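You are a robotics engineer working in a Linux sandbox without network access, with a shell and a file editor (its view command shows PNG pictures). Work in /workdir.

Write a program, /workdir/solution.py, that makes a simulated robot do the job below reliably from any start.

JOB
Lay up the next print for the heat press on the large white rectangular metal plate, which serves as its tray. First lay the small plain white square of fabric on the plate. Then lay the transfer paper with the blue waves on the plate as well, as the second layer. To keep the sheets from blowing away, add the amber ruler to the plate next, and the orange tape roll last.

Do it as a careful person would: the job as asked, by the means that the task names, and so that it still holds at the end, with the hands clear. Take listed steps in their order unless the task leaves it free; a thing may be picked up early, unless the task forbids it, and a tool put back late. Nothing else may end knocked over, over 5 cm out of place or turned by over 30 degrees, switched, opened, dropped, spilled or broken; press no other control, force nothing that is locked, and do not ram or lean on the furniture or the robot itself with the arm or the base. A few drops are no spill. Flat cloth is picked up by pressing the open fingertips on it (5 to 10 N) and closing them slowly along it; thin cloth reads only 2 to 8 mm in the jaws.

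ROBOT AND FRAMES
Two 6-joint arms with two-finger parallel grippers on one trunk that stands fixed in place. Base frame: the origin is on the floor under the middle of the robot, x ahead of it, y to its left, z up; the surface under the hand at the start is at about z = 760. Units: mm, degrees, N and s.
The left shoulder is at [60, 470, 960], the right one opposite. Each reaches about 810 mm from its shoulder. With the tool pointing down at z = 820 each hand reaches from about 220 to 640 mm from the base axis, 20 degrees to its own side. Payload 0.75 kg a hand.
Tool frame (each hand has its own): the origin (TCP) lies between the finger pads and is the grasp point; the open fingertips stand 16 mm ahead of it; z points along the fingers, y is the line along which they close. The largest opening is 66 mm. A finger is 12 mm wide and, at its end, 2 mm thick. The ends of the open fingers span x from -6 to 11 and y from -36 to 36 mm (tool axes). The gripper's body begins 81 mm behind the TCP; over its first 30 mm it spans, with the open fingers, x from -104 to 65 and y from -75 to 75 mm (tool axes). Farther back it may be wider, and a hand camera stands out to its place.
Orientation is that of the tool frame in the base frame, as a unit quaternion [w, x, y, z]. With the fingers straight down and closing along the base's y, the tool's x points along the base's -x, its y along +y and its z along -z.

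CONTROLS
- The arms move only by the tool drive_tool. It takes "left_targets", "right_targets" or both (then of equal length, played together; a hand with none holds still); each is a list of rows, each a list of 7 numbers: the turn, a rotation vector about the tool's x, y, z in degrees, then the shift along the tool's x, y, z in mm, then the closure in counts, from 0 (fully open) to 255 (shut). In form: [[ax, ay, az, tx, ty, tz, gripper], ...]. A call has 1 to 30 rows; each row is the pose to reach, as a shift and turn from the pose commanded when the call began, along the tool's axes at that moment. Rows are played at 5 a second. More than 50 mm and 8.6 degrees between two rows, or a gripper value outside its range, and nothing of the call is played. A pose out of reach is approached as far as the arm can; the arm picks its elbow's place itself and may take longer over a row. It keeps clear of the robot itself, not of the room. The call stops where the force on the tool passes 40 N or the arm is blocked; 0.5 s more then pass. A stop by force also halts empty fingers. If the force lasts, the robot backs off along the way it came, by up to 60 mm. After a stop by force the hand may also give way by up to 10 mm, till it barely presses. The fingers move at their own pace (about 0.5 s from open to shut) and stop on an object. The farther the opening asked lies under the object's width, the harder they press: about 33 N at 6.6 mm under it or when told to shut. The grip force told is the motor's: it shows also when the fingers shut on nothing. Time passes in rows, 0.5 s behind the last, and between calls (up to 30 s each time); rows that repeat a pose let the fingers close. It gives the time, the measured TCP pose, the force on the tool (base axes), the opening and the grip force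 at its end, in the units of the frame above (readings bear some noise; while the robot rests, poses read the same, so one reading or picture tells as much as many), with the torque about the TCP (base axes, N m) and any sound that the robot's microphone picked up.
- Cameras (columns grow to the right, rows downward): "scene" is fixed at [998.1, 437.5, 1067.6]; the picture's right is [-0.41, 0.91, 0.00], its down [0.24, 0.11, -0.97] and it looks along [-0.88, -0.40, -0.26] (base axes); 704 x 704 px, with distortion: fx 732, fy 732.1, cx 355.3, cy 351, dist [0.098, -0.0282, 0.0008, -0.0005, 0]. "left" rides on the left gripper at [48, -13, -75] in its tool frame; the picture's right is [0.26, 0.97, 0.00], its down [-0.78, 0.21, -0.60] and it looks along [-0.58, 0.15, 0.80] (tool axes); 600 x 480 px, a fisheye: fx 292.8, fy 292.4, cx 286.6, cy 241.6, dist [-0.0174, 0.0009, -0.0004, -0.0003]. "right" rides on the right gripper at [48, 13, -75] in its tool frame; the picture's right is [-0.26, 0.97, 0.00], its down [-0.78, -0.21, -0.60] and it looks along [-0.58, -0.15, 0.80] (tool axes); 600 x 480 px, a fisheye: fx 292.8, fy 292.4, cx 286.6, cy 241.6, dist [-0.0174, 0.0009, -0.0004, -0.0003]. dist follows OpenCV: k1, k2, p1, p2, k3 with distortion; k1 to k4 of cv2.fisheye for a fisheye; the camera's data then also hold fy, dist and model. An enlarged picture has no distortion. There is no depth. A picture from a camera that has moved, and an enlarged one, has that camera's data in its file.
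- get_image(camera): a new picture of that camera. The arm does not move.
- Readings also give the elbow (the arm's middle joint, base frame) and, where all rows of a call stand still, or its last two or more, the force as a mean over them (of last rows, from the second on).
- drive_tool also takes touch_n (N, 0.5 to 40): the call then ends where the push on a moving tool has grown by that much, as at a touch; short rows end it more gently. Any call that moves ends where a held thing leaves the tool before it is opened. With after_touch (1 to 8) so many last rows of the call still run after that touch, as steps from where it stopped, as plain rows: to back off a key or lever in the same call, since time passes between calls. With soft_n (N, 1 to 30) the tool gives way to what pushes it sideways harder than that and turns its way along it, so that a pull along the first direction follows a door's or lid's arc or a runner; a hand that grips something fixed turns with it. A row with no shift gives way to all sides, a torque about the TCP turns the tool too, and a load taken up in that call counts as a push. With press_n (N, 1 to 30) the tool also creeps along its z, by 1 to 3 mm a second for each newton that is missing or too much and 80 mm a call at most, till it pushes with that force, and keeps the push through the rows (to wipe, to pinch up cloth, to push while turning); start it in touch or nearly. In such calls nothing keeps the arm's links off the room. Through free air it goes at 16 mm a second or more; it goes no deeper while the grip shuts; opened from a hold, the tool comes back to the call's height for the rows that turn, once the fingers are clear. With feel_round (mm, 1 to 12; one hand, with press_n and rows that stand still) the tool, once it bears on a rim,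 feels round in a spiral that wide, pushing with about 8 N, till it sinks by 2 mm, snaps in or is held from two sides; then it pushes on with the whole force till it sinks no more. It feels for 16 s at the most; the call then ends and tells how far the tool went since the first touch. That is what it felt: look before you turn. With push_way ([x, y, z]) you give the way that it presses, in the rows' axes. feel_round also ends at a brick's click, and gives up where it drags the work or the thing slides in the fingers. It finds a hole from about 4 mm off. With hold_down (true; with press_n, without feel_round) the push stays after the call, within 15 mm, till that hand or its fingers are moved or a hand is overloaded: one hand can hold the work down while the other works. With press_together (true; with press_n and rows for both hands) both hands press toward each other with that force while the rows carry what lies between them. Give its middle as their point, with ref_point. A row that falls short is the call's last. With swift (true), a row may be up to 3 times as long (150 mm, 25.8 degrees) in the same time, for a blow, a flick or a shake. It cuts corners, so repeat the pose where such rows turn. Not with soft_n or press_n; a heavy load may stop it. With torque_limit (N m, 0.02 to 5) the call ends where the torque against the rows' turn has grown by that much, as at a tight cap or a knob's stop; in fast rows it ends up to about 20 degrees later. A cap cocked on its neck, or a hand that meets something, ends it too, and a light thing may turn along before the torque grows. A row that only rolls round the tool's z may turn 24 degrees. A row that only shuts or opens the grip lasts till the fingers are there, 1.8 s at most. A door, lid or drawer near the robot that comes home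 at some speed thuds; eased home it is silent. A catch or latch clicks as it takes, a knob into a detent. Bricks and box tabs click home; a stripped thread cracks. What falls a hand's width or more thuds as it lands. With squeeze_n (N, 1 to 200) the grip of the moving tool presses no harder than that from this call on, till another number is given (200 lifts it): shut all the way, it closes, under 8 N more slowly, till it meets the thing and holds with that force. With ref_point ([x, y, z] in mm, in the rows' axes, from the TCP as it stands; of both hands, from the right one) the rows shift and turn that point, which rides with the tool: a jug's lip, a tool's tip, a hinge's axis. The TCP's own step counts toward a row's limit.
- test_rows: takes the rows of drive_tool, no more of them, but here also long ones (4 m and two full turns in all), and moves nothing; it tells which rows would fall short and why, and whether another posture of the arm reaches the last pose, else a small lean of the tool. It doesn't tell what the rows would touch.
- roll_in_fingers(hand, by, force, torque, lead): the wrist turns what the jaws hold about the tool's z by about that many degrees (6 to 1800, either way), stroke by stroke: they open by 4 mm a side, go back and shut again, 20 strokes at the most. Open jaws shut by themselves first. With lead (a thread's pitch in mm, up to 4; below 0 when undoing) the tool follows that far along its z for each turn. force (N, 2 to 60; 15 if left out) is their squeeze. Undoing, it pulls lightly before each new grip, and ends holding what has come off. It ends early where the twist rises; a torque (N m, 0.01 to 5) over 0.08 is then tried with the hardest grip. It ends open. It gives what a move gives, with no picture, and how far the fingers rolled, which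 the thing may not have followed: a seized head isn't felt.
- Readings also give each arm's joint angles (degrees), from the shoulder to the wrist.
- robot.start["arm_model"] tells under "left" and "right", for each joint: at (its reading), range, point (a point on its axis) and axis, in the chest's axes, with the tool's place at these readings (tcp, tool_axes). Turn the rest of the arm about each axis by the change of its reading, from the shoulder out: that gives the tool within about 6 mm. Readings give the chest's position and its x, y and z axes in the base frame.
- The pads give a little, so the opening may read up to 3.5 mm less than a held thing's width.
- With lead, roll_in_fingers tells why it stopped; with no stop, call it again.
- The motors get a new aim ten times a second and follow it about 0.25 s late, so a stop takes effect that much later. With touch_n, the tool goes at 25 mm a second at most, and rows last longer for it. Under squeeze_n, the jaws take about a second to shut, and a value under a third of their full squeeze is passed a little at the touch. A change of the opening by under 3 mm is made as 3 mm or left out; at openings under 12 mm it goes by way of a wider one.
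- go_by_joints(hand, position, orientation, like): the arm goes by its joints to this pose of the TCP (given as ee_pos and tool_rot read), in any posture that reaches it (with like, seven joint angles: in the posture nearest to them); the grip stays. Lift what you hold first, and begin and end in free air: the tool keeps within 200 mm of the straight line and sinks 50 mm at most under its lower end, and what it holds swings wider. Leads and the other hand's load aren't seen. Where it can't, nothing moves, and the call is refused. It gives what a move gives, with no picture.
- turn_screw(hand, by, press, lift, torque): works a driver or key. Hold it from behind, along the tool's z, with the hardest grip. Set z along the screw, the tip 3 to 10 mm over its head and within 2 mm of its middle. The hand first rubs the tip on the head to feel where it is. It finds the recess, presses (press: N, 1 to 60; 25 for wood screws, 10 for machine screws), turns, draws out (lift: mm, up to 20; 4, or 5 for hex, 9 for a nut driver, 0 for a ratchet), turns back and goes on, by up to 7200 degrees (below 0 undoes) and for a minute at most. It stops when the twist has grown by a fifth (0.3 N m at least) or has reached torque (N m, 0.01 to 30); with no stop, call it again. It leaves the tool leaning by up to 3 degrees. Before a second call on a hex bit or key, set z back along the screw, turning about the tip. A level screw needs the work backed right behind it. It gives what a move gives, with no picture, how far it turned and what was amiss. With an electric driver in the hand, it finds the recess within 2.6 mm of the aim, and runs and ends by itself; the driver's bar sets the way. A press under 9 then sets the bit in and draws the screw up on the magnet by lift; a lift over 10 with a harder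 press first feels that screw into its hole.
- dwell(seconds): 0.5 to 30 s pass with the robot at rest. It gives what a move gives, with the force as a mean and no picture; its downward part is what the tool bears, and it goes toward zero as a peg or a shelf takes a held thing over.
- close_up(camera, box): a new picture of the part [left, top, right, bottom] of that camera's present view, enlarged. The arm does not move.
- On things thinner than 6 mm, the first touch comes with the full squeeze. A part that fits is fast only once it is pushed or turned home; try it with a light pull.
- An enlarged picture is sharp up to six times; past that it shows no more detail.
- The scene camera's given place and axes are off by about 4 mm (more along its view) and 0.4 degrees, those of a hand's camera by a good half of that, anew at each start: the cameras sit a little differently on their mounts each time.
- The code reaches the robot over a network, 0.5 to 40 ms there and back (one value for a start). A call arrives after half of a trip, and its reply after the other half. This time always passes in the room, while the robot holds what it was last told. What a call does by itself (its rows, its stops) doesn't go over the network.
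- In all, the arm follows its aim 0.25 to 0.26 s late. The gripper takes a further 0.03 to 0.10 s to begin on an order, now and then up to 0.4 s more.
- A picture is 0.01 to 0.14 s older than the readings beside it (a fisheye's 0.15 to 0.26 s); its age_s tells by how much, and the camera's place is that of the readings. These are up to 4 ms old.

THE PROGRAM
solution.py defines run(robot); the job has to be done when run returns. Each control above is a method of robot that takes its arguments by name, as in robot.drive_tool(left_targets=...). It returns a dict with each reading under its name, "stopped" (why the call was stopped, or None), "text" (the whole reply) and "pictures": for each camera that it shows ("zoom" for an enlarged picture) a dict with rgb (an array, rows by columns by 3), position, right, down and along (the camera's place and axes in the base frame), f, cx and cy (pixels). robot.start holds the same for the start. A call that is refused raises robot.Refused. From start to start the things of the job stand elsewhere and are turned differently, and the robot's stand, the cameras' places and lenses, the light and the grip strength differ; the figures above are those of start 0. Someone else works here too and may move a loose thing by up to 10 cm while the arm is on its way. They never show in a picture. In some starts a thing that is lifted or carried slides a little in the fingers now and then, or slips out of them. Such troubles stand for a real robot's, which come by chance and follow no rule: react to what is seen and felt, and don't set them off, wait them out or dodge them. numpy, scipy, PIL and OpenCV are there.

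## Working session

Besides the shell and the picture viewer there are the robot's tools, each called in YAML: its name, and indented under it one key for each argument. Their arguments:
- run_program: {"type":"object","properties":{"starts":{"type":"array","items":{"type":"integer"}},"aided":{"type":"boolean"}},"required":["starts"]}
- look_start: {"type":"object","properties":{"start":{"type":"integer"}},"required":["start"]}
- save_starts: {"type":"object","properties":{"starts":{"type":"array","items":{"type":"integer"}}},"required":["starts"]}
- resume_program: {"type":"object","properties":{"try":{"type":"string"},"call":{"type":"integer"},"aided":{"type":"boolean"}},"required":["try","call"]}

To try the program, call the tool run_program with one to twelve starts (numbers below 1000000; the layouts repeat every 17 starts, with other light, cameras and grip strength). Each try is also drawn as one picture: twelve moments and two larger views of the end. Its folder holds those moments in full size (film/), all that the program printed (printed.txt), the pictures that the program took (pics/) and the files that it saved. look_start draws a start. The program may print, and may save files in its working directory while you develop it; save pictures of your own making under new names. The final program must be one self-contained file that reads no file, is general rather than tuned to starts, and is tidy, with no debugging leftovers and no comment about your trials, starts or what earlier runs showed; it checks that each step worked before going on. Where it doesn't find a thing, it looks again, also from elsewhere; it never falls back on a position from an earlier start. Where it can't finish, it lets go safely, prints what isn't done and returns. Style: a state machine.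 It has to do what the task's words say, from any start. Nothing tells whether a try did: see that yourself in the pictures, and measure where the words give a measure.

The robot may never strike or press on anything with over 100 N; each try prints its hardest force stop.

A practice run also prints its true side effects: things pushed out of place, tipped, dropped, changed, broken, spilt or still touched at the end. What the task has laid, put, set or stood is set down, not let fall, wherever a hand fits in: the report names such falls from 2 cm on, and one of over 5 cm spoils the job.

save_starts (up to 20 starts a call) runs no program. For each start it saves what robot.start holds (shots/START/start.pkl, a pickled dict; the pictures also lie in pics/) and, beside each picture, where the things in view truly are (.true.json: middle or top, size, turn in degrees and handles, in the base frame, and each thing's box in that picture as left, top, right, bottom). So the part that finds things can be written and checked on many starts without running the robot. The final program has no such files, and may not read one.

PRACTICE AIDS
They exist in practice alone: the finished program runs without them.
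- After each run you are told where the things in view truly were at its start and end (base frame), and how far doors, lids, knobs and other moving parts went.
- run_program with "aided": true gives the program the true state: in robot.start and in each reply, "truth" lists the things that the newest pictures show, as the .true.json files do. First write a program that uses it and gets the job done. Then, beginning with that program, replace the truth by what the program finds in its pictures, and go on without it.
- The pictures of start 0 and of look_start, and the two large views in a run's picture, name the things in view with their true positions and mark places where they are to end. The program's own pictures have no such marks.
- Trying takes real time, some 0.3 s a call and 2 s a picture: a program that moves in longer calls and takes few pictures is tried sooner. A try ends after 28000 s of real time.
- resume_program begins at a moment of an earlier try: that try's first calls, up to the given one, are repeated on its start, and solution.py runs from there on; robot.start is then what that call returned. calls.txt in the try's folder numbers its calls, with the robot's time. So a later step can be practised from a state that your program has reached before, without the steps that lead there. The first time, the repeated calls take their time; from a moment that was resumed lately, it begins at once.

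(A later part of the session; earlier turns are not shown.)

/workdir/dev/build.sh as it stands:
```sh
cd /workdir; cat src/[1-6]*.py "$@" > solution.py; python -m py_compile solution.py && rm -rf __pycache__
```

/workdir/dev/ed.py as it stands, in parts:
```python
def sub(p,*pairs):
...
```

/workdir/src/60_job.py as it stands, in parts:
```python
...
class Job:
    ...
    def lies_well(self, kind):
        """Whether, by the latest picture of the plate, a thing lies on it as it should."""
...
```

```bash
cd /workdir && sed -n 420,930p solution.py
```

```text
    return spin(np.asarray(points)[..., :2] - place[:2], -place[2])


@dataclass(frozen=True)
class Kind:
    """A thing's shape and colours. Its place is (x, y, bearing of its length)."""
    name: str
    length: float
    width: float
    thickness: float
    colour: int
    motif: int = None           # the colour of a print on it
    hole: float = 0.0           # a ring's inner diameter

    @property
    def period(self):
        """The turn after which its outline is the same again."""
        return 5.0 if self.hole else 90.0 if self.length == self.width else 180.0

    def depth(self, points):
        """How far points, in the thing's own axes, lie inside its outline."""
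        if self.hole:
            radius = np.linalg.norm(points, axis=-1)
            return np.minimum(self.length / 2 - radius, radius - self.hole / 2)
        return np.minimum(self.length / 2 - np.abs(points[..., 0]), self.width / 2 - np.abs(points[..., 1]))

    def bodies(self, place, margin, low, high):
        """The corners of convex bodies that enclose it between two heights."""
        if self.hole:
            radii = (self.hole / 2 - margin, self.length / 2 + margin + 1.0)
            parts = [[radius * heading(angle + step) for radius in radii for step in (0, 30)]
                     for angle in range(0, 360, 30)]
        else:
            half = np.array([self.length, self.width]) / 2 + margin
            parts = [half * [(1, 1), (1, -1), (-1, -1), (-1, 1)]]
        return [np.vstack([raised(to_base(part, place), height) for height in (low, high)]) for part in parts]

    def outline(self):
        """Points along its edges and their outward normals, in its own axes."""
        if self.hole:
            rays = np.array([heading(angle) for angle in range(0, 360, 4)])
            return rays * self.length / 2, rays
        points, normals = [], []
        for angle in range(0, 360, 90):
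            out, along = (self.length, self.width) if angle % 180 == 0 else (self.width, self.length)
            steps = np.linspace(5.0 - along / 2, along / 2 - 5.0, max(6, round(along / 4)))
            points.append(spin(np.c_[np.full(len(steps), out / 2), steps], angle))
            normals.append(np.tile(heading(angle), (len(steps), 1)))
        return np.vstack(points), np.vstack(normals)


PLATE = Kind("plate", 178.0, 127.0, 1.0, WHITE)
FABRIC = Kind("fabric square", 90.0, 80.0, 1.3, WHITE)
PAPER = Kind("wave transfer", 99.5, 99.5, 0.5, WHITE, motif=BLUE)
OTHER_PAPER = Kind("other transfer", 99.5, 99.5, 0.5, WHITE, motif=PINK)
RULER = Kind("ruler", 150.0, 28.0, 3.0, ORANGE)
TAPE = Kind("tape roll", 92.0, 92.0, 12.0, ORANGE, hole=75.0)
SHEETS = (FABRIC, PAPER)
LAYERS = (FABRIC, PAPER, RULER, TAPE)
KINDS = (PLATE, FABRIC, PAPER, OTHER_PAPER, RULER, TAPE)
HANG = {FABRIC: 60.0, PAPER: 50.0, RULER: 0.0, TAPE: 0.0}       # how far a held thing hangs below the fingertips
STACK_HEIGHT = 3.5                                  # of the plate with both sheets on it


# ---------------------------------------------------------------- pictures

def colour_classes(rgb):
    """Sort the pixels of a picture in which white is (1, 1, 1)."""
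    red, green, blue = np.moveaxis(rgb, 2, 0)
    classes = np.full(red.shape, DARK, np.uint8)
    bright = np.maximum(red, blue) > 0.6
    classes[bright] = WHITE
    classes[bright & (blue - red > 0.25 * blue)] = BLUE
    classes[bright & (red - green > 0.2 * red) & (blue > green)] = PINK
    classes[(red > 0.35) & (red - blue > 0.42 * red) & (green > blue)] = ORANGE
    return classes


class View:
    """One picture, with what is known of the camera that took it."""

    def __init__(self, name, picture, belief, arm=None):
        self.name, self.picture, self.belief, self.arm = name, picture, belief, arm
        rgb = cv2.GaussianBlur(picture["rgb"].astype(np.float32), (0, 0), 0.8)
        self.shades = {WHITE: rgb[..., 1], ORANGE: rgb[..., 0] - rgb[..., 2]}
        on_table = self.top(0.0, rgb)[GRID[..., 0] > 240.0]
        pale = on_table[on_table.min(axis=1) > np.maximum(160.0, 0.75 * on_table.max(axis=1))]
        self.rgb = rgb / (np.median(pale, axis=0) if len(pale) > 100 else 230.0)
        self.classes = colour_classes(self.rgb)
        if arm:
            rows, columns = np.indices(self.classes.shape)
            self.classes[np.hypot(columns - picture["cx"], rows - picture["cy"]) > 1.05 * picture["f"]] = HIDDEN
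            self.hide_hand(arm)

    # -- the camera

    def camera(self):
        """Its best known position and axes."""
        position = np.array(self.picture["position"], float)
        axes = nearest_rotation(np.array([self.picture[key] for key in ("right", "down", "along")], float).T)
        mount = self.belief[self.name, "mount"]
        if not self.arm:
            return position + mount[:3], turn(mount[3:]) @ axes
        read_tcp, read_axes = self.arm.as_read()
        tcp, tool = self.arm.tool()
        return (tcp + tool @ (read_axes.T @ (position - read_tcp) + mount[:3]),
                tool @ turn(mount[3:]) @ read_axes.T @ axes)

    def camera_link(self):
        """How the camera's shift and turn follow from the unknowns."""
        if not self.arm:
            return self.belief.link({(self.name, "mount"): np.eye(6)})
        tcp, tool = self.arm.tool()
        lever = np.eye(6)
        lever[:3, 3:] = np.radians(np.cross(np.eye(3), self.camera()[0] - tcp)).T
        return self.belief.link({(self.name, "offsets"): lever @ self.arm.forward(self.arm.true_angles)[2],
                                 (self.name, "trim"): lever,
                                 (self.name, "mount"): np.kron(np.eye(2), tool)})

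    def project(self, points, camera=None):
        """The pixels at which points are seen; far outside the picture for those that cannot be."""
        position, axes = camera or self.camera()
        x, y, z = np.moveaxis((points - position) @ axes, -1, 0)
        k = self.picture["dist"]
        off_axis = np.maximum(np.hypot(x, y), 1e-9)
        angle = np.arctan2(off_axis, z)
        if self.picture.get("model") == "fisheye":
            scale = angle * np.polyval([k[3], k[2], k[1], k[0], 1.0], angle ** 2) / off_axis
            u, v = x * scale, y * scale
        else:
            scale = np.tan(np.minimum(angle, 0.9)) / off_axis
            x, y = x * scale, y * scale
            square = x * x + y * y
            radial = np.polyval([k[4], k[1], k[0], 1.0], square)
            u = x * radial + 2 * k[2] * x * y + k[3] * (square + 2 * x * x)
            v = y * radial + 2 * k[3] * x * y + k[2] * (square + 2 * y * y)
        return np.stack([self.picture["f"] * u + self.picture["cx"],
                         self.picture["fy"] * v + self.picture["cy"]], axis=-1)

    # -- what hides the table

    def hide(self, bodies):
        """Mark convex bodies, each given by its corners, as hiding what lies behind them."""
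        shares, camera = np.linspace(0.0, 0.5, 4)[:, None, None, None], self.camera()
        for corners in bodies:
            points = (corners[None, :, None] * shares + corners[None, None] * (1.0 - shares)).reshape(-1, 3)
            hull = cv2.convexHull(np.round(self.project(points, camera)).astype(np.int32))
            cv2.fillConvexPoly(self.classes, hull, HIDDEN)

    def hide_hand(self, arm):
        tcp, axes = arm.tool()
        sections = [(19.0, 9.0, 5.0), (-35.0, 18.0, 30.0), (-85.0, 22.0, 32.0)]    # z, half width, thickness
        fingers = [[(x, side * (arm.width / 2 + y), z) for z, half, thick in sections
                    for x in (-half, half) for y in (-3.0, thick)] for side in (-1.0, 1.0)]
        self.hide(np.array(fingers) @ axes.T + tcp)

    def without(self, bodies):
        """The same view with these bodies blanked out."""
        view = copy.copy(self)
        view.classes = self.classes.copy()
        view.hide(bodies)
        return view

    def top(self, height=0.0, image=None):
        """The colour classes, or another image, on a level plane as seen from above."""
        points = raised(GRID, height)
        pixels = self.project(points).astype(np.float32)
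        rays = self.camera()[0] - points
        pixels[rays[..., 2] < 0.24 * np.linalg.norm(rays, axis=-1)] = -10.0
        return cv2.remap(self.classes if image is None else image, pixels, None, cv2.INTER_NEAREST)

    def stands_out(self, height):
        """Where, on a level plane, something is whiter or more colourful than glare on the table."""
        rgb = self.top(height, self.rgb)
        low, high = rgb.min(axis=2), rgb.max(axis=2)
        return (low > 0.82) | ((high > 0.55) & (low < 0.52 * high))

    # -- finding things

    def search(self, kind, base, top=None):
        """The place that looks most like this kind of thing, or None. A given top view is known to show it."""
        best, place = 0.35 if top is None else 0.0, None
        top = self.top(base + 0.7 * kind.thickness) if top is None else top
        own = top == kind.colour
        if kind is RULER:
            own = morph(own, cv2.MORPH_CLOSE, 4)
        motif = top == kind.motif
        printed = kind.motif and best > 0.0
        if own.sum() < 100 or (printed and motif.sum() < 30):
            return None
        inside = np.where(own | motif | ((top > DARK) & (kind is PLATE)), 1.0,
                          np.where(top > WHITE, -4.0, -1.5)) * (top != HIDDEN)
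        around = np.where(own, -1.5, 1.0) * (top != HIDDEN)
        size = math.ceil((math.hypot(kind.length, kind.width) / 2 + 10.0) / CELL)
        steps = np.arange(-size, size + 1) * CELL
        stencil = np.stack(np.meshgrid(steps, steps), axis=-1)

        def mean(image, mask):
            return cv2.filter2D(image.astype(np.float32), -1, (mask / mask.sum()).astype(np.float32),
                                borderType=cv2.BORDER_CONSTANT)

        for yaw in np.arange(0.0, kind.period, 5.0):
            depth = kind.depth(spin(stencil, -yaw))
            score = (mean(inside, depth > 1.0) + mean(around, (depth < -3.0) & (depth > -10.0))) / 2
            if printed:
                score = score * (mean(motif, depth > 1.0) > 0.03)
            cell = np.unravel_index(np.argmax(score * (GRID[..., 0] > 225.0)), score.shape)
            if score[cell] > best:
                best, place = score[cell], np.r_[GRID[cell], yaw]
        return place

    def colours(self, kind, place, base=0.0):
        """The share of each colour class in a thing's footprint."""
        inside = kind.depth(to_own(GRID, place)) > min(8.0, kind.width / 5) * (not kind.hole)
        top = self.top(base + 0.7 * kind.thickness)
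        return np.bincount(top[inside], minlength=ORANGE + 1) / max(inside.sum(), 1)

    def edges(self, kind, pixels, across, reach):
        """For each outline pixel: how far outward the thing's edge is seen, and whether one is."""
        steps = np.arange(-reach - 2.5, reach + 2.51, 0.5)
        path = np.moveaxis(pixels[:, None, ::-1] + steps[:, None] * across[:, None, ::-1], -1, 0)
        classes = map_coordinates(self.classes, path, order=0, cval=HIDDEN)
        hidden = (classes == HIDDEN) | ((classes == ORANGE) & (kind.colour == WHITE))
        shade = map_coordinates(self.shades[kind.colour], path, order=1)
        drop = np.where(hidden[:, :-4] | hidden[:, 4:], 0.0, np.maximum(shade[:, :-4] - shade[:, 4:], 0.0))
        steps = steps[2:-2]
        peak = 3 + np.argmax((drop * np.exp(-0.5 * (steps / reach) ** 2))[:, 3:-3], axis=1)
        near = peak[:, None] + np.arange(-3, 4)
        weight = np.take_along_axis(drop, near, axis=1) ** 2
        middle = len(steps) // 2 + 2
        visible = ~hidden[:, middle - 6:middle + 7].any(axis=1)
        offset = (weight * steps[near]).sum(axis=1) / (weight.sum(axis=1) + 1e-9)
        return offset, visible & (weight[:, 3] > 18.0 ** 2), visible

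    def fit(self, kind, place, covariance, base):
        """Match a thing's outline to the picture's edges.

        The unknowns are the camera's shift and turn, the change of the thing's place, and how
        much blur swells it; `covariance` says how free the first nine are.
        """
        position, axes = self.camera()
        points, normals = kind.outline()
        facing_away = (spin(normals, place[2]) * (spin(points, place[2]) + place[:2] - position[:2])).sum(1) > 0
        heights = (base + kind.thickness * np.where(facing_away, 1.0, 0.0))[:, None]

        def pixels_of(change, outline=points):
            world = raised(spin(outline, place[2] + change[8]) + place[:2] + change[6:8], heights)
            return self.project(world, (position + change[:3], turn(change[3:6]) @ axes))

        prior = np.linalg.inv(np.pad(covariance, (0, 1)) + np.diag([0.0] * 9 + [0.25 ** 2]))
        expected = np.r_[np.zeros(9), 0.3]
        change = expected.copy()
        for reach in (24.0, 16.0, 10.0, 6.0, 3.0, 3.0):
            pixels = pixels_of(change)
            along = pixels_of(change, points + spin(normals, 90.0)) - pixels
            outward = pixels_of(change, points + normals) - pixels
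            across = spin(along, 90.0) / (np.linalg.norm(along, axis=1, keepdims=True) + 1e-9)
            per_mm = (across * outward).sum(axis=1)
            across *= np.sign(per_mm)[:, None]
            slopes = np.c_[np.array([((pixels_of(change + step) - pixels) * across).sum(axis=1) * 20.0
                                     for step in 0.05 * np.eye(10)[:9]]).T, np.ones(len(points))]
            doubt = math.sqrt(np.median(np.einsum("ij,jk,ik->i", slopes[:, :9], covariance, slopes[:, :9])))
            reach = min(reach, math.ceil(3.0 + 3.0 * doubt))
            offset, found, visible = self.edges(kind, pixels, across, reach)
            if found.sum() < 12:
                return Match(change[:9], covariance, 0.0, visible.mean())
            sigma = 0.35 + 0.2 * np.abs(per_mm)
            miss, step = offset - change[9], np.zeros(10)
            for scale in (reach / 2.0, reach / 4.0, reach / 6.0):
                weight = found / sigma ** 2 / (1.0 + ((miss - slopes @ step) / scale) ** 2)
                information = prior + slopes.T @ (weight[:, None] * slopes)
                step = np.linalg.solve(information, slopes.T @ (weight * miss) + prior @ (expected - change))
            change = change + step
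        agrees = found & (np.abs(miss - slopes @ step) < 0.7 + 0.5 * np.abs(per_mm))
        return Match(change[:9], np.linalg.inv(information)[:9, :9], agrees.mean(), visible.mean())


@dataclass(frozen=True)
class Match:
    change: np.ndarray
    covariance: np.ndarray
    support: float              # share of the outline that lies on an edge
    visible: float              # share of the outline that the picture could show

    @property
    def quality(self):
        return self.support / max(self.visible, 0.05)


# ---------------------------------------------------------------- the table

class Table:
    """What lies where, kept up from the pictures of all cameras."""

    LOOSE = np.array([15.0, 15.0, 12.0])            # doubt in the place of a thing that was just found
    CLUTTER_HEIGHT = 56.0                           # taken for anything that is not a known thing
    SHELF_X, SHELF_HEIGHT = 205.0, 78.0             # the robot's own stand

    def __init__(self, robot, belief, arms):
        self.robot, self.belief, self.arms = robot, belief, arms
        self.known = set()                          # things whose place holds
        self.shapes = {kind: kind for kind in KINDS}    # their outlines as they lie; a sheet may be folded
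        self.laid = []                              # things on the plate, from the bottom up
        self.creases = set()                        # where the paper was pinched, in its own axes
        self.clutter = np.zeros(GRID.shape[:2])     # evidence of other things
        self.clutter_distance = np.full(GRID.shape[:2], 1000.0)
        self.view = None
        belief.reset(("scene", "mount"), [8.0] * 3 + [0.6] * 3)
        for side in arms:
            belief.reset((side, "mount"), [2.0] * 3 + [0.22] * 3)
        for kind in KINDS:
            belief.reset(kind, self.LOOSE, [400.0, 150.0, 0.0])

    def place(self, kind):
        return self.belief[kind].copy()

    def on_plate(self, kind):
        """A thing's place in the plate's axes."""
        place, plate = self.place(kind), self.place(PLATE)
        return np.r_[to_own(place, plate), place[2] - plate[2]]

    def overhang(self, kind):
        """How far a thing's outline stands out beyond the plate's."""
        return -PLATE.depth(to_base(kind.outline()[0], self.on_plate(kind))).min()

    def touches_plate(self, kind):
        return PLATE.depth(to_base(kind.outline()[0], self.on_plate(kind))).max() > 0.0

    def expect(self, kind, place, shape=None):
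        self.belief.reset(kind, self.LOOSE, place)
        self.shapes[kind] = shape or kind
        self.known.add(kind)

    # -- looking

    def look(self, *cameras, pictures=None):
        """Bring the table up to date from new pictures, or given ones. Returns the things seen."""
        pictures = pictures or {camera: self.robot.get_image(camera=camera)["pictures"][camera] for camera in cameras}
        views = [View(camera, pictures[camera], self.belief, self.arms.get(camera)) for camera in cameras]
        seen = [self.study(view) for view in views]
        if self.known.issuperset((PLATE, *LAYERS)) and not any(arm.load for arm in self.arms.values()):
            for view, things in zip(views, seen):
                if view.arm and things:
                    self.note_clutter(view)
        return sum(seen, [])

    def study(self, view):
        self.view = view
        loads = [arm.load for arm in self.arms.values()]
        if view.arm and view.arm.load:
            self.measure_load(view)
            view.hide(self.load_bodies(view.arm))
        free = [kind for kind in KINDS if kind not in loads and not (kind in self.laid and kind in SHEETS)]
        return [kind for kind in sorted(free, key=lambda kind: kind not in self.known) if self.locate(view, kind)]

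    def measure_load(self, view):
        """See how a stiff thing sits in the fingers."""
        arm, kind, pose = view.arm, view.arm.load, view.arm.pose
        if kind not in SHEETS:
            place = arm.grip.place_held(pose)
            free = np.diag(np.r_[[0.3] * 3, [0.1] * 3, self.LOOSE / 2] ** 2)
            match = view.fit(kind, place, free, max(pose.height, 0.0))
            if match.quality > 0.7 and match.support > 0.3:
                arm.grip = arm.grip.holding(place + match.change[6:], pose)

    @staticmethod
    def load_bodies(arm):
        pose, kind = arm.pose, arm.load
        place, lowest = arm.grip.place_held(pose), max(pose.height - HANG[kind], 0.0)
        if kind is FABRIC:
            return replace(kind, width=30.0).bodies(np.r_[pose.xy, pose.yaw], 4.0, lowest, pose.height)
        if kind is PAPER:
            return kind.bodies(place, 12.0, lowest, pose.height)
        return kind.bodies(place, 4.0, lowest - 3.0, pose.height + kind.thickness + 3.0)

    def base(self, kind, place=None):
        """How high the underside of a thing is where it lies, or at another place."""
        place = self.place(kind) if place is None else place
        on_sheets = self.laid and kind not in (PLATE, *SHEETS) and PLATE.depth(to_own(place, self.place(PLATE))) > 0
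        return STACK_HEIGHT + 4.5 * (kind is TAPE) if on_sheets else 0.0

    def apart(self, view, kind, margin):
        """The view without the other known things of the same colour."""
        loads = [arm.load for arm in self.arms.values()]
        others = [other for other in self.known if other.colour == kind.colour and other not in (kind, *loads)]
        return view.without([body for other in others for body in other.bodies(
            self.place(other), margin, self.base(other), self.base(other) + other.thickness + 1.0)])

    def locate(self, view, kind):
        """Follow a thing from its known place, or find it anew. Returns whether it was seen."""
        view = self.apart(view, kind, 1.0) if kind.colour == ORANGE else view
        camera_link = view.camera_link()
        link = np.vstack([camera_link, self.belief.link({kind: np.eye(3)})])
        place, match, least = self.place(kind), None, 0.45 if kind.colour == ORANGE else 0.6
        doubtful = kind not in self.known or self.shapes[kind] is not kind
        if not doubtful:
            self.belief.loosen(kind, [0.3, 0.3, 0.2])
            tracked = view.fit(kind, place, self.belief.spread(link), self.base(kind))
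            if tracked.quality > 0.7 and tracked.support > 0.2:
                match = tracked
            doubtful = view.arm and tracked.quality < 0.9 and tracked.visible > 0.35
            least = max(least, tracked.support + 0.1)
        guess = view.search(kind, self.base(kind)) if doubtful else None
        if guess is not None and (kind not in self.known or np.linalg.norm((guess - place)[:2]) < 130.0):
            guess[2] = place[2] + wrap(guess[2] - place[2], kind.period)
            free = np.pad(self.belief.spread(camera_link), (0, 3)) + np.diag(np.r_[np.zeros(6), self.LOOSE ** 2])
            fresh = view.fit(kind, guess, free, self.base(kind, guess))
            if fresh.quality > 0.8 and fresh.support > least and self.may_be(view, kind, guess):
                self.expect(kind, guess)
                match = fresh
        if match:
            self.belief.update(link, match.change, match.covariance)
        if kind in self.known and view.arm and self.belied(view, kind, match):
            self.known.discard(kind)
        return match is not None and kind in self.known

    def may_be(self, view, kind, place):
        """Whether what was matched here bears the right print, and is not some other known thing."""
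        if kind.colour != WHITE or kind is PLATE:
            return True
        colours = view.colours(kind, place)
        wrong = sum(colours[colour] for colour in (BLUE, PINK) if colour != kind.motif)
        printed = colours[kind.motif] > max(0.03, 3.0 * wrong) if kind.motif else wrong < 0.03
        return printed and all(np.linalg.norm((self.place(other) - place)[:2]) > 30.0
                               for other in self.known if other is not kind and other.colour == WHITE)

    def belied(self, view, kind, match):
        """Whether a near picture shows bare table, or the wrong print, where a thing should be."""
        place = self.place(kind)
        if np.linalg.norm(view.camera()[0] - raised(place[:2], 0.0)) > 380.0:
            return False
        colours = view.colours(self.shapes[kind], place, self.base(kind))
        misprinted = kind in SHEETS and colours[PINK] + colours[BLUE] * (kind is FABRIC) > 0.1
        bare = colours[DARK] + colours[WHITE] * (kind.colour == ORANGE)
        return misprinted or (not match and bare > {PLATE: 0.05, TAPE: 0.5}.get(kind, 0.3))

    def locate_roughly(self, kind):
        """Take an unexplained patch of a thing's colour for it: it may lie folded, tilted or overlapped."""
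        view, last = self.apart(self.view, kind, 3.0), self.place(kind)
        if kind not in SHEETS:
            place = view.search(kind, self.base(kind))
            if place is not None:
                self.expect(kind, place)
            return place is not None
        top = view.top(2.0)
        own = ((top == WHITE) | (top == BLUE)) & morph(view.stands_out(2.0), cv2.MORPH_CLOSE, 9)
        own &= (self.clutter_distance > 10.0) & (GRID[..., 0] > 205.0)
        count, labels = cv2.connectedComponents(morph(own, cv2.MORPH_OPEN, 4).astype(np.uint8))
        for patch in sorted((labels == label for label in range(1, count)), key=np.sum, reverse=True):
            share = patch.sum() * CELL ** 2 / (kind.length * kind.width)
            if (0.15 < share < 1.5 and (top[patch] == BLUE).mean() < (0.5 if kind.motif else 0.03)
                    and np.linalg.norm(GRID[patch].mean(axis=0) - last[:2]) < 130.0):
                place, shape = view.search(kind, 0.0, np.where(patch | (top == DARK), top, HIDDEN)), kind
                if place is None or self.view.colours(kind, place)[DARK] > 0.1:
                    centre, (length, width), yaw = cv2.minAreaRect(GRID[patch].astype(np.float32))
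                    place, shape = np.r_[centre, yaw], replace(kind, length=length + CELL, width=width + CELL)
                if shape is kind:
                    place[2] = last[2] + wrap(place[2] - last[2], kind.period)
                self.expect(kind, place, shape)
                return True
        return False

    def print_on_plate(self):
        """Where on the plate the latest picture shows the blue waves, or None."""
        points = to_own(GRID[self.view.top(STACK_HEIGHT) == BLUE], self.place(PLATE))
        points = points[PLATE.depth(points) > 0.0]
        return points.mean(axis=0) if len(points) > 20 else None

    # -- obstacles

    def note_clutter(self, view):
        """Whatever else stands out from the table, half way up its height, counts as an obstacle."""
        height = self.CLUTTER_HEIGHT / 2
        margins = {kind: 35.0 if kind is PLATE and self.laid else 8.0 for kind in self.known}
        top = view.without([body for kind, margin in margins.items() for body in kind.bodies(
            self.place(kind), margin, 0.0, kind.thickness + 3.0)]).top(height)
        foreign = view.stands_out(height) & (top != ORANGE) & (GRID[..., 0] > 250.0)
        bare = view.top(height, view.rgb).max(axis=2) < 0.33
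        if OTHER_PAPER in self.known:               # it may have been seen before it was recognised
            self.clutter[OTHER_PAPER.depth(to_own(GRID, self.place(OTHER_PAPER))) > -25.0] = 0.0
        self.clutter = np.clip(self.clutter + (top != HIDDEN) * (foreign - 2.0 * bare), -2.0, 3.0)
        solid = morph(self.clutter > 0, cv2.MORPH_OPEN, 5).astype(np.uint8)
        for _ in range(6):                          # it may go on where no picture has shown bare table
            solid = cv2.dilate(solid, np.ones((3, 3))) * (self.clutter >= 0)
        outside, inside = (cv2.distanceTransform(mask, cv2.DIST_L2, 3) for mask in (1 - solid, solid))
        self.clutter_distance = CELL * np.minimum(outside - inside, 400.0)

    def clearance(self, points, ignore):
        """The least level distance from these points to anything that stands as high as they do."""
        heights = points[:, 2] - TABLE_Z
        distance = map_coordinates(self.clutter_distance, cell_of(points).T[::-1], order=1, mode="nearest")
        gaps = [distance[heights < self.CLUTTER_HEIGHT], points[heights < self.SHELF_HEIGHT, 0] - self.SHELF_X]
        for kind in self.known.difference(ignore):
            depth = self.shapes[kind].depth(to_own(points[heights < kind.thickness + 5.0], self.place(kind)))
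            gaps.append(-np.minimum(depth, 0.5) if kind.colour == WHITE else -depth)
        return np.concatenate(gaps).min(initial=100.0)


# ---------------------------------------------------------------- planning

@dataclass(frozen=True)
class Grip:
    """How the hand stands on a thing, in the thing's own axes."""
    taken: tuple                # the fingertips' middle as they come down
    held: tuple                 # and as they let go
    yaw: float
    opening: float
    roll: float = 0.0
    cost: float = 0.0

    def pick(self, place, lean):
```

```bash
cd /workdir && sed -n 930,1519p solution.py
```

```text
    def pick(self, place, lean):
        return Pose(*to_base(self.taken, place), 0.0, place[2] + self.yaw, lean, self.roll)

    def put(self, place, lean):
        return Pose(*to_base(self.held, place), 0.0, place[2] + self.yaw, lean)

    def place_held(self, pose):
        yaw = pose.yaw - self.yaw
        return np.r_[pose.xy - spin(self.held, yaw), yaw]

    def holding(self, place, pose):
        return replace(self, held=tuple(to_own(pose.xy, place)), yaw=pose.yaw - place[2])


class Errand(Enum):
    LAY = auto()                # bring a thing to its berth on the plate
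    SET_ASIDE = auto()          # take it off the plate, to get at what lies under it
    DRAG = auto()               # pull it over the table to where it can be grasped


@dataclass(frozen=True)
class Plan:
    errand: Errand
    kind: Kind
    arm: Arm
    grip: Grip
    pick_lean: float
    put_lean: float
    berth: tuple = (0.0, 0.0, 0.0)      # in the plate's axes if it is on the plate

    def pick(self, table):
        return self.grip.pick(table.place(self.kind), self.pick_lean)

    def target(self, table):
        frame = table.place(PLATE) if self.errand is Errand.LAY else np.zeros(3)
        return np.r_[to_base(self.berth[:2], frame), frame[2] + self.berth[2]]

    def put(self, table):
        return self.grip.put(self.target(table), self.put_lean)

    def hover(self, table):
        """Where laying begins. A sheet starts out over its free edge and is drawn flat from there."""
        put = self.put(table)
        if self.kind not in SHEETS:
            return put.backed(40.0)
        inward = self.target(table)[:2] - put.xy
        draw = 65.0 if self.kind is FABRIC else 15.0
        return put.at(HANG[self.kind] + 22.0).shifted(draw * inward / np.linalg.norm(inward))


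def hand_points(pose, opening):
    """Points on the outside of the fingers and on the underside of the gripper's body."""
    fingers = [(x, side * (opening / 2 + y), z) for z, half, thick in
               [(16.0, 6.0, 2.0), (4.0, 9.0, 8.0), (-15.0, 13.0, 17.0), (-38.0, 18.0, 28.0)]
               for x in (-half, half) for y in (0.0, thick) for side in (-1, 1)]
    body = [(x, y, -81.0) for x in (-104.0, 0.0, 65.0) for y in (-75.0, 0.0, 75.0)]
    return np.array(fingers + body) @ pose.axes.T + pose.tcp


def rim_points(kind, place, height):
    return raised(to_base(kind.outline()[0][::3], place), height)


def crowding(gap, wanted):
    return 20.0 * max(0.0, 1.0 - gap / wanted) ** 2


def strain(arm, pose):
    """What it costs to work in a pose."""
    if not arm.reaches(pose):
        return math.inf
    return (max(0.0, arm.stretch(pose) - 545.0) / 15.0) ** 2 + (arm.twist(pose) / 110.0) ** 4


def cheapest(options, first_cost, complete):
    """The least total cost and its outcome, or None; `complete` gives an option's further cost and outcome."""
    lowest, best = math.inf, None
    for cost, option in sorted(((first_cost(option), option) for option in options), key=lambda pair: pair[0]):
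        if cost >= lowest:
            break
        rest, outcome = complete(option)
        if cost + rest < lowest:
            lowest, best = cost + rest, outcome
    return lowest, best


def lookout(arm, point, height):
    """A pose from which the arm's camera has a spot of the table in the open part of its picture."""
    yaw = 0.7 * bearing(point - arm.shoulder[:2])
    for lean in range(0, 41, 4):
        ahead = (height + 91.0) * math.tan(math.radians(lean + 8.0)) - 48.0 - 1.5 * lean
        pose = Pose(*(point - ahead * heading(yaw)), height, yaw, lean)
        if pose.x > 260.0 and arm.reaches(pose) and arm.stretch(pose) < 560.0:
            return pose
    return None


class Planner:
    """Chooses the arm, the grip, the berth and the way for an errand, each by its cost."""

    AWKWARD = 45.0              # a cost above which a thing is better dragged first
    FABRIC_INSET = 22.0         # from the edge to the pinch
    PAPER_BITE = 30.0           # from the edge to the finger that stands on the paper
    PAPER_OPENING = 44.0
    PAPER_HELD = 25.0           # from the paper's middle to the pinch
    RULER_LANE = 25.0           # from the plate's middle line: wholly on the sheets
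    TAPE_OFFSET = 37.0          # from the ruler's middle line: on the paper, with its rim on the ruler

    def __init__(self, table):
        self.table = table
        self.lane_costs = {-1.0: 0.0, 1.0: 0.0}

    # -- the choices

    def grips(self, errand, kind):
        shape = self.table.shapes[kind]
        half = np.array([shape.length, shape.width]) / 2
        sides = [(side, way) for side in range(0, 360, 20 if kind is TAPE else 90) for way in (-1, 1)]
        if errand is Errand.DRAG:
            spots = {tuple(heading(side) * (half - 4.0 if kind is TAPE else np.maximum(half - 30.0, 0.0)))
                     for side, _ in sides}
            return [Grip(spot, spot, yaw, 14.0) for spot in spots for yaw in range(0, 360, 30)]
        if kind is FABRIC:
            # Both fingers stand on it near an edge, so that it hangs as one flap.
            whole = np.array([kind.length, kind.width]) / 2
            return [Grip(tuple(heading(side) * np.maximum(half - self.FABRIC_INSET, 0.0)),
                         tuple(heading(side) * (whole - self.FABRIC_INSET)), side - 90.0 * way, 28.0,
                         cost=(np.abs(heading(side)) @ (half - whole) / 6.0) ** 2) for side, way in sides]
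        if kind is PAPER:
            # One finger stands on it; the other, a little lower, on the table beside it.
            creases = self.table.creases
            return [Grip(tuple(heading(side) * (half - self.PAPER_BITE + self.PAPER_OPENING / 2)),
                         tuple(heading(side) * self.PAPER_HELD), side - 90.0 * way, self.PAPER_OPENING, -0.6 * way,
                         cost=8.0 * (bool(creases) and side not in creases)) for side, way in sides]
        if kind is RULER:
            return [Grip((along, 0.0), (along, 0.0), yaw, opening, cost=(along / 25.0) ** 2 + (48.0 - opening) / 10.0)
                    for along in np.arange(-60.0, 61.0, 20.0) for yaw in (0.0, 180.0) for opening in (48.0, 39.0)]
        wall = (kind.length + kind.hole) / 4
        return [Grip(tuple(wall * heading(side)), tuple(wall * heading(side)), side - 90.0 * way, 32.0)
                for side, way in sides]

    def berths(self, plan):
        kind, place = plan.kind, self.table.place(plan.kind)
        if plan.errand is Errand.DRAG:
            home = bearing(self.home() - place[:2])
            return [(*(place[:2] + way * heading(home + veer)), place[2])
                    for way in (50.0, 90.0, 130.0) for veer in (-60.0, -30.0, 0.0, 30.0, 60.0)]
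        if plan.errand is Errand.SET_ASIDE:
            plate = self.table.place(PLATE)[:2]
            return [(*(plate + way * heading(side)), place[2]) for way in (170.0, 230.0) for side in range(0, 360, 30)]
        if kind is RULER:
            return [(0.0, side * self.RULER_LANE, yaw) for side in (-1, 1) for yaw in (0.0, 180.0)]
        if kind is TAPE:
            ruler = self.table.on_plate(RULER)
            across = heading(ruler[2] + 90.0)
            lane = across @ ruler[:2]
            spot = np.clip((lane - math.copysign(self.TAPE_OFFSET, lane)) * across, (-40.0, -14.0), (40.0, 14.0))
            return [(*spot, yaw) for yaw in range(0, 360, 20)]
        return [(0.0, 0.0, yaw + skew) for yaw in range(0, 360, 90) for skew in (-24.0, -12.0, 0.0, 12.0, 24.0)]

    def home(self):
        """The shoulder of the arm that is nearer to the plate."""
        plate = self.table.place(PLATE)[:2]
        return min((arm.shoulder[:2] for arm in self.table.arms.values()), key=lambda spot: np.linalg.norm(spot - plate))

    # -- their costs

    def pick_cost(self, plan):
        pose = plan.pick(self.table)
        cost = strain(plan.arm, pose)
        if cost < math.inf:
            cost += (pose.lean / 15.0) ** 2 + plan.grip.cost
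            under = [plan.kind, PLATE] if self.table.touches_plate(plan.kind) else [plan.kind]
            cost += crowding(self.table.clearance(hand_points(pose, plan.grip.opening), under), 6.0)
            if plan.kind in SHEETS:
                cost += 0.5 * math.sin(math.radians(plan.arm.twist(pose))) ** 2
        return cost

    def berth_cost(self, plan):
        """Sheets are best laid square and across the plate, with the paper's crease away from the ruler."""
        cost = (plan.put_lean / 25.0) ** 2 + ((plan.put_lean - plan.pick_lean) / 20.0) ** 2
        if plan.kind is FABRIC:
            # It droops ahead of leaning fingers, and that corner folds under unless they lean further.
            cost += 0.4 * max(min(2.0 * plan.pick_lean, plan.pick_lean + 25.0) - plan.put_lean, 0.0)
        if plan.errand is not Errand.LAY:
            return cost
        if plan.kind in SHEETS:
            along, across = spin(plan.grip.held, plan.berth[2])
            cost += abs(wrap(plan.berth[2], 90.0)) / (3.0 if plan.kind is FABRIC else 1.5)
            cost += 6.0 if abs(along) > abs(across) else self.lane_costs[-np.sign(across)] * (plan.kind is PAPER)
        if plan.kind is TAPE:
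            # Fingers that open across the plate would push the paper by its crease.
            cost += 8.0 * math.sin(math.radians(bearing(plan.grip.held) + plan.berth[2])) ** 2
        if plan.kind is RULER and PAPER in self.table.laid:
            yaw = self.table.on_plate(PAPER)[2]
            cost += sum(15.0 for side in self.table.creases if heading(yaw + side)[1] * np.sign(plan.berth[1]) > 0.7)
        return cost

    def put_cost(self, plan):
        table, kind = self.table, plan.kind
        pose, target = plan.put(table), plan.target(table)
        cost = strain(plan.arm, pose)
        if cost < math.inf and plan.errand is not Errand.DRAG:
            cost = max(cost, strain(plan.arm, plan.hover(table)))
        if cost == math.inf:
            return cost
        under = [kind, PLATE, *table.laid] if plan.errand is Errand.LAY else [kind]
        cost += crowding(table.clearance(hand_points(pose, plan.grip.opening), set(under) - {RULER} | {kind}), 6.0)
        if plan.errand is Errand.LAY:
            rims = [rim_points(kind, target, 0.0), rim_points(kind, plan.grip.place_held(plan.hover(table)), 25.0)]
            return cost + crowding(max(table.clearance(np.vstack(rims), under), -5.0), 15.0)
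        if plan.errand is Errand.DRAG:
            swept = [rim_points(kind, target + share * (table.place(kind) - target), 0.0) for share in (0.0, 0.3, 0.6)]
            gap = table.clearance(np.vstack(swept), under)
            cost += crowding(gap, 15.0) if gap > 4.0 else math.inf
        span = np.linalg.norm(target[:2] - self.home())
        return cost + 2.0 * crowding(table.clearance(rim_points(kind, target, 0.0), under), 35.0) + (span / 330.0) ** 4

    # -- the best of them

    def best_berth(self, plan, berths=None):
        """The cost of the cheapest way to set down what a plan picks up, and that way."""
        leans = range(0, 46, 5) if plan.kind in SHEETS and plan.errand is Errand.LAY else [plan.pick_lean]
        plans = [replace(plan, berth=berth, put_lean=lean) for berth in berths or self.berths(plan) for lean in leans]
        return cheapest(plans, self.berth_cost, lambda option: (self.put_cost(option), option))

    def best_plan(self, errand, kind, berths=None):
        picks = [Plan(errand, kind, arm, grip, lean, lean)
                 for arm in self.table.arms.values() for grip in self.grips(errand, kind) for lean in range(0, 41, 5)]
        return cheapest(picks, self.pick_cost, lambda pick: self.best_berth(pick, berths))

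    def plan(self, errand, kind, may_drag):
        """The best plan for an errand, or one that first drags the thing to a better spot, or None."""
        if kind is PAPER:
            lanes = {side: [(0.0, side * self.RULER_LANE, yaw) for yaw in (0.0, 180.0)] for side in self.lane_costs}
            costs = {side: min(self.best_plan(Errand.LAY, RULER, lane)[0], 30.0) for side, lane in lanes.items()}
            self.lane_costs = {side: cost - min(costs.values()) for side, cost in costs.items()}
        cost, plan = self.best_plan(errand, kind)
        if (not plan or self.pick_cost(plan) > self.AWKWARD) and may_drag and not self.table.base(kind):
            drag_cost, drag = self.best_plan(Errand.DRAG, kind)
            return drag if drag_cost < cost else plan
        return plan

    def route(self, plan):
        """The poses by which to carry a thing to its berth: low, and round whatever lies in the way."""
        table, arm, kind = self.table, plan.arm, plan.kind
        start, end = arm.pose, plan.hover(table)
        middle, aside = arm.between(start, end, 0.5), heading(bearing(end.xy - start.xy) + 90.0)
        steps = [way * heading(side) for way in (50.0, 100.0) for side in range(0, 360, 45)]
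        stops = [replace(middle, yaw=yaw).shifted(shift * aside).at(end.height)
                 for shift in (-160.0, -110.0, -60.0, 0.0, 60.0, 110.0, 160.0) for yaw in (start.yaw, middle.yaw, end.yaw)]
        stops += [pose.shifted(step).at(end.height) for pose in (start, end) for step in steps]
        high = HANG[kind] + table.CLUTTER_HEIGHT + 20.0
        routes = [(0.0, [end]), (30.0, [start.at(high), end.at(high), end])] + [(1.0, [stop, end]) for stop in stops]
        ignored = [kind, PLATE, *table.laid]

        def outline(pose):
            rim = rim_points(kind, arm.grip.place_held(pose), pose.height - HANG[kind] - 8.0)
            return np.vstack([rim, hand_points(pose, arm.width)]), rim * (1.0, 1.0, 0.0) + TABLE_Z * UP

        def cost(total, poses, limit):
            """Any step that ends near an obstacle, and no farther from it than it began, counts as a knock."""
            total += sum(strain(arm, pose) for pose in poses[:-1])
            before = outline(start)[0]
            gap_before = table.clearance(before, ignored)
            for begin, finish in zip([start] + poses, poses):
                for share in np.linspace(0.0, 1.0, 17)[1:]:
                    if total >= limit:
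                        return total
                    points, shadow = outline(arm.between(begin, finish, share))
                    step = np.linalg.norm((points - before)[:, :2], axis=1).max()
                    gap = table.clearance(points, ignored)
                    knock = gap < min(12.0, gap_at_end - 2.0, gap_before + 0.3 * step)
                    total += step * (0.01 + crowding(gap, 30.0) / 100.0 + 3.0 * knock
                                     + 0.04 * (table.clearance(shadow, ignored) < 0.0))
                    before, gap_before = points, gap
            return total

        gap_at_end = table.clearance(outline(end)[0], ignored)
        lowest, best = math.inf, [end]
        for surcharge, poses in routes:
            total = cost(surcharge, poses, lowest)
            if total < lowest:
                lowest, best = total, poses
        return best


# ---------------------------------------------------------------- the job

class State(Enum):
    SURVEY = auto()
    PLAN = auto()
    APPROACH = auto()
    DRAG = auto()
    GRASP = auto()
    CARRY = auto()
    LAY = auto()
    RECOVER = auto()
    CHECK = auto()
    FINISH = auto()
    DONE = auto()


TRAVEL = 95.0                   # fingertip height that clears everything on the table
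RELEASE = {FABRIC: 6.0, PAPER: 6.0, RULER: 6.0, TAPE: 9.0}      # fingertip height for letting go on the plate
HELD_WIDTH = {FABRIC: (0.4, 12.0), PAPER: (0.4, 10.0), RULER: (22.0, 33.0), TAPE: (3.5, 14.0)}
PINCH_FORCE = 8.0
MOST_TRIES, MOST_DRAGS = 12, 3                                  # for each thing
SPOTS = [np.array([x, y]) for x in (320.0, 500.0) for y in (-150.0, 100.0, 330.0, 540.0)]


class Job:
    def __init__(self, robot):
        self.robot = robot
        belief = Belief()
        self.arms = {side: Arm(robot, side, belief) for side in ("left", "right")}
        self.table = Table(robot, belief, self.arms)
        self.planner = Planner(self.table)
        self.task = None                            # the plan being worked through
        self.busy = None                            # the arm that is out over the table
        self.sound = 0                              # how many layers, from the bottom, lie as they should
        self.tries, self.drags = Counter(), Counter()

    def run(self):
        state = State.SURVEY
        while state is not State.DONE:
            try:
                state = getattr(self, state.name.lower())()
            except self.robot.Refused as refusal:
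                print(f"A call was refused in {state.name}: {refusal}")
                state = {State.FINISH: State.DONE}.get(state, State.FINISH)
        missing = LAYERS[self.sound:]
        print("Not done: " + ", ".join(kind.name for kind in missing) if missing else "The print is laid up.")

    # -- getting about

    @staticmethod
    def rise(arm):
        return arm.move(arm.pose.at(TRAVEL), pace=20.0) if arm.pose.height < TRAVEL - 15.0 else None

    def park(self, arm):
        pose = Pose(330.0, 40.0 + 440.0 * arm.sign, 220.0, -15.0 * arm.sign, 5.0)
        if not arm.near(pose, 30.0, 10.0):
            self.rise(arm)
            arm.move(pose, pace=45.0)

    def travel(self, arm, pose):
        """Take an empty hand to a pose high over the table, with the other one out of its way."""
        for other in self.arms.values():
            if other is not arm:
                self.park(other)
        self.busy = arm
        return self.rise(arm) or arm.move(pose, pace=45.0)

    def inspect(self, point, height=210.0):
        """Look at a spot of the table with the handier arm. Returns the things seen."""
        def distance(arm):
            return np.linalg.norm(point - arm.shoulder[:2]) - 120.0 * (arm is self.busy)

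        for arm in sorted(self.arms.values(), key=distance):
            pose = lookout(arm, point, height)
            if pose:
                self.rise(arm)
                arm.opening = FULL_OPEN
                self.travel(arm, pose)
                return self.table.look(arm.side)
        return self.table.look("scene")

    def seek(self, kind):
        """Look for a thing: first where it was, then ever farther from there."""
        table = self.table
        if kind not in table.known:
            table.look("scene")
        last = table.place(kind)[:2]
        spots = sorted(SPOTS, key=lambda spot: np.linalg.norm(spot - last))
        for spot in [last] + spots + [spot + (70.0, -110.0) for spot in spots]:
            if kind in table.known:
                break
            self.inspect(spot)
            if kind not in table.known and self.tries[kind]:
                table.locate_roughly(kind)
        return kind in table.known

    @staticmethod
    def holds(arm):
        low, high = HELD_WIDTH.get(arm.load, (0.0, 0.0))
        return low < arm.width < high

    def let_go(self, arm):
        """Open the fingers a little and draw them up, clear of what they held."""
        pose = arm.pose
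        if arm.load:
            self.table.expect(arm.load, arm.grip.place_held(pose))
        if arm.load is PAPER and self.holds(arm):
            # The finger that stands on the paper keeps its place, or it would push the sheets along.
            outward = pose.xy - self.table.place(PAPER)[:2]
            outward *= 14.0 / np.linalg.norm(outward)
            arm.follow([pose.shifted(share * outward) for share in np.linspace(0.0, 1.0, 7)[1:]], opening=30.0)
        elif arm.opening == 0.0:
            arm.set_fingers(arm.width + (30.0 if arm.load in SHEETS else 14.0))
        arm.load = None
        if pose.height < 30.0:
            arm.move(arm.pose.backed(45.0), pace=10.0)

    def lies_well(self, kind):
        """Whether, by the latest picture of the plate, a thing lies on it as it should."""
        table = self.table
        if kind is FABRIC:
            # White on white does not show: let go over the plate, it lies there if none of it is seen beside it.
            return kind in table.laid or (kind not in table.known and PLATE.depth(table.on_plate(kind)[:2]) > 0.0)
        if kind is PAPER:
            spot = table.print_on_plate()
            return spot is not None and (PLATE.depth(spot) > 35.0 or not table.locate_roughly(kind))
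        return kind in table.known and table.overhang(kind) < 8.0 and abs(table.on_plate(kind)[1]) < 42.0

    # -- states

    def survey(self):
        table = self.table
        table.look("right", "left", "scene", pictures=self.robot.start["pictures"])
        for kind in (PLATE, *reversed(LAYERS)):
            self.seek(kind)
        for group in ((RULER, TAPE), SHEETS):
            middle = np.mean([table.place(kind)[:2] for kind in (PLATE, PLATE, *group)], axis=0)
            self.inspect(middle + (60.0, 0.0))
        return State.PLAN

    def plan(self):
        """Choose the next errand: lay the next thing, or clear the way to one that has slid off its place."""
        if self.sound == len(LAYERS):
            return State.FINISH
        laid = self.table.laid
        errand, kind = (Errand.SET_ASIDE, laid[-1]) if len(laid) > self.sound else (Errand.LAY, LAYERS[self.sound])
        if self.tries[kind] >= MOST_TRIES or not (self.seek(PLATE) and self.seek(kind)):
            return State.FINISH
        self.tries[kind] += 1
        self.task = self.planner.plan(errand, kind, self.drags[kind] < MOST_DRAGS)
        return State.APPROACH if self.task else State.FINISH

    def approach(self):
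        """Come down on the thing in stages, and look again at each."""
        task, table = self.task, self.table
        arm, kind, planned = task.arm, task.kind, task.pick(table)
        self.rise(arm)
        arm.opening = task.grip.opening
        if self.travel(arm, planned.at(TRAVEL)):
            return State.RECOVER
        low = table.base(kind) + kind.thickness + 10.0
        for stage in range(7):
            table.look(arm.side)
            pick = task.pick(table)
            if kind not in table.known or np.linalg.norm(pick.xy - planned.xy) > 20.0:
                break
            if stage % 2 == 0 and stage and np.linalg.norm(pick.backed(arm.pose.height).xy - arm.pose.xy) < 6.0:
                return State.DRAG if task.errand is Errand.DRAG else State.GRASP
            height, within = (low, (2.5, 0.5)) if stage % 2 else (40.0, None)
            if arm.move(pick.backed(height), pace=15.0, within=within):
                return State.RECOVER
        return State.PLAN

    def drag(self):
        task, table = self.task, self.table
        arm, kind = task.arm, task.kind
        self.drags[kind] += 1
        if arm.move(task.pick(table).backed(kind.thickness + 4.0), pace=6.0) or arm.press(3.0):
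            return State.RECOVER
        start = arm.pose
        way = task.put(table).xy - start.xy
        arm.follow([start.shifted(share * way) for share in np.linspace(0.05, 1.0, 20)], **arm.bearing_down(3.0))
        table.expect(kind, task.grip.place_held(arm.pose), table.shapes[kind])
        arm.ease()
        self.let_go(arm)
        return State.CHECK

    def grasp(self):
        task, table = self.task, self.table
        arm, kind, pick = task.arm, task.kind, task.pick(table)
        base = min(table.base(kind), STACK_HEIGHT + 1.0)
        if arm.move(pick.backed(base + 4.0), pace=6.0):
            return State.RECOVER
        if kind in SHEETS:
            arm.press(PINCH_FORCE)
            for _ in range(4):
                miss = pick.roll - arm.pose.roll
                if abs(miss) < 0.15:
                    break
                arm.press(PINCH_FORCE, rows=2, roll=miss)
            for _ in range(3):
                if not arm.press(PINCH_FORCE, 0.0):
                    break
        elif base:
            # On the sheets the fingers close without bearing down, so as not to pinch them up too.
            if kind is RULER:
                arm.press(1.0)
                arm.ease()
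            arm.set_fingers(0.0)
        else:
            arm.press(2.0)
            arm.press(2.0, 0.0, rows=4)
        arm.ease()
        arm.load, arm.grip = kind, task.grip
        if kind is PAPER:
            table.creases.add(round(bearing(task.grip.held)) % 360)
        if not self.holds(arm):
            return State.RECOVER
        if not base and abs(arm.pose.height) < 7.0:
            arm.note_touch(0.0)
        if kind in table.laid:
            table.laid.remove(kind)
        # What lies close by an obstacle may reach under it, and is first lifted only a little.
        hemmed = kind not in SHEETS and table.clearance(rim_points(kind, table.place(kind), 20.0), KINDS) < 5.0
        if arm.move(arm.pose.at(10.0 if hemmed else task.hover(table).height), pace=12.0) or not self.holds(arm):
            return State.RECOVER
        table.look(arm.side)
        return State.CARRY

    def carry(self):
        table, arm = self.table, self.task.arm
        for _ in range(4):
            task = replace(self.task, grip=arm.grip)
            if strain(arm, task.put(table)) == math.inf:
                task = self.planner.best_berth(task)[1]
                if not task:
                    return State.RECOVER
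            aim = task.hover(table)
            for pose in self.planner.route(task):
                if arm.move(pose, pace=25.0) or not self.holds(arm):
                    return State.RECOVER
            if PLATE not in table.look(arm.side):
                table.look("scene")
            self.task = task = replace(task, grip=arm.grip)
            if np.linalg.norm(task.hover(table).xy - aim.xy) < 10.0:
                break
        return State.LAY

    def lay(self):
        task, table = self.task, self.table
        arm, kind, put = task.arm, task.kind, task.put(table)
        release = RELEASE[kind] if task.errand is Errand.LAY else 3.0
        if kind in SHEETS:
            steps = [(task.hover(table).at(HANG[kind]), 12.0, None), (put.backed(14.0), 8.0, (2.5, 0.8))]
        else:
            steps = [(put.backed(release + 10.0), 8.0, (1.5, 0.5))]
        for pose, pace, within in steps + [(put.backed(release), 5.0, None if kind is FABRIC else (1.7, 0.8))]:
            if arm.move(pose, pace=pace, within=within) or not self.holds(arm):
                return State.RECOVER
        table.look(arm.side)
        if kind is FABRIC:
            arm.press(2.0)
            arm.press(2.0, task.grip.opening + 4.0, rows=6)
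            arm.ease()
        self.let_go(arm)
        return State.CHECK

    def recover(self):
        """A step has failed: set down what is still held, and get the hand clear."""
        arm = self.task.arm
        if self.holds(arm) and arm.pose.height > 15.0:
            arm.move(arm.pose.at(12.0), pace=8.0)
        self.let_go(arm)
        return State.CHECK

    def check(self):
        """See where the thing last handled has come to lie, and that those under it are still in place."""
        table, kind = self.table, self.task.kind
        if kind in SHEETS:
            table.known.discard(kind)
        spots = [PLATE] if PLATE.depth(table.on_plate(kind)[:2]) > 0.0 else [kind, PLATE]
        for spot in spots:
            self.inspect(table.place(spot)[:2], 170.0)
            for lost in {kind, *table.laid[len(SHEETS):]} - table.known:
                table.locate_roughly(lost)
        if LAYERS.index(kind) == len(table.laid) == self.sound and self.lies_well(kind):
            table.laid.append(kind)
            table.known.add(kind)
        self.sound = next((level for level, layer in enumerate(table.laid) if not self.lies_well(layer)), len(table.laid))
        if len(table.laid) == self.sound + 1:
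            table.known -= {table.laid.pop()} & set(SHEETS)
        return State.PLAN

    def finish(self):
        for arm in self.arms.values():
            if arm.load:
                self.recover()
            self.park(arm)
        return State.DONE


def run(robot):
    Job(robot).run()
```

```bash
cd /workdir && cat dev/ed.py && python - <<'E'
import sys
sys.path.insert(0,'dev')
from ed import sub
sub('src/50_plan.py',
 ("""        return min((arm.shoulder[:2] for arm in self.table.arms.values()), key=lambda spot: np.linalg.norm(spot - plate))
""","""        shoulders = [arm.shoulder[:2] for arm in self.table.arms.values()]
        return min(shoulders, key=lambda spot: np.linalg.norm(spot - plate))
"""),
 ("""                 for shift in (-160.0, -110.0, -60.0, 0.0, 60.0, 110.0, 160.0) for yaw in (start.yaw, middle.yaw, end.yaw)]
""","""                 for shift in (-160.0, -110.0, -60.0, 0.0, 60.0, 110.0, 160.0)
                 for yaw in (start.yaw, middle.yaw, end.yaw)]
"""))
sub('src/60_job.py',
 ("""        self.sound = next((level for level, layer in enumerate(table.laid) if not self.lies_well(layer)), len(table.laid))
""","""        faulty = (level for level, layer in enumerate(table.laid) if not self.lies_well(layer))
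        self.sound = next(faulty, len(table.laid))
"""))
E
sh dev/build.sh && awk 'length>120' solution.py | wc -l; python -m pyflakes solution.py 2>&1 | head; grep -n "truth\|open(" solution.py
```

```text
def sub(p,*pairs):
    p='/workdir/'+p; s=open(p).read()
    for a,b in pairs:
        if isinstance(a,tuple):
            i=s.index(a[0]); j=s.index(a[1],i) if a[1] else len(s); s=s[:i]+b+s[j:]
        else:
            assert s.count(a)==1,(s.count(a),a); s=s.replace(a,b)
    open(p,'w').write(s)
0
python3.13: No module named pyflakes
```

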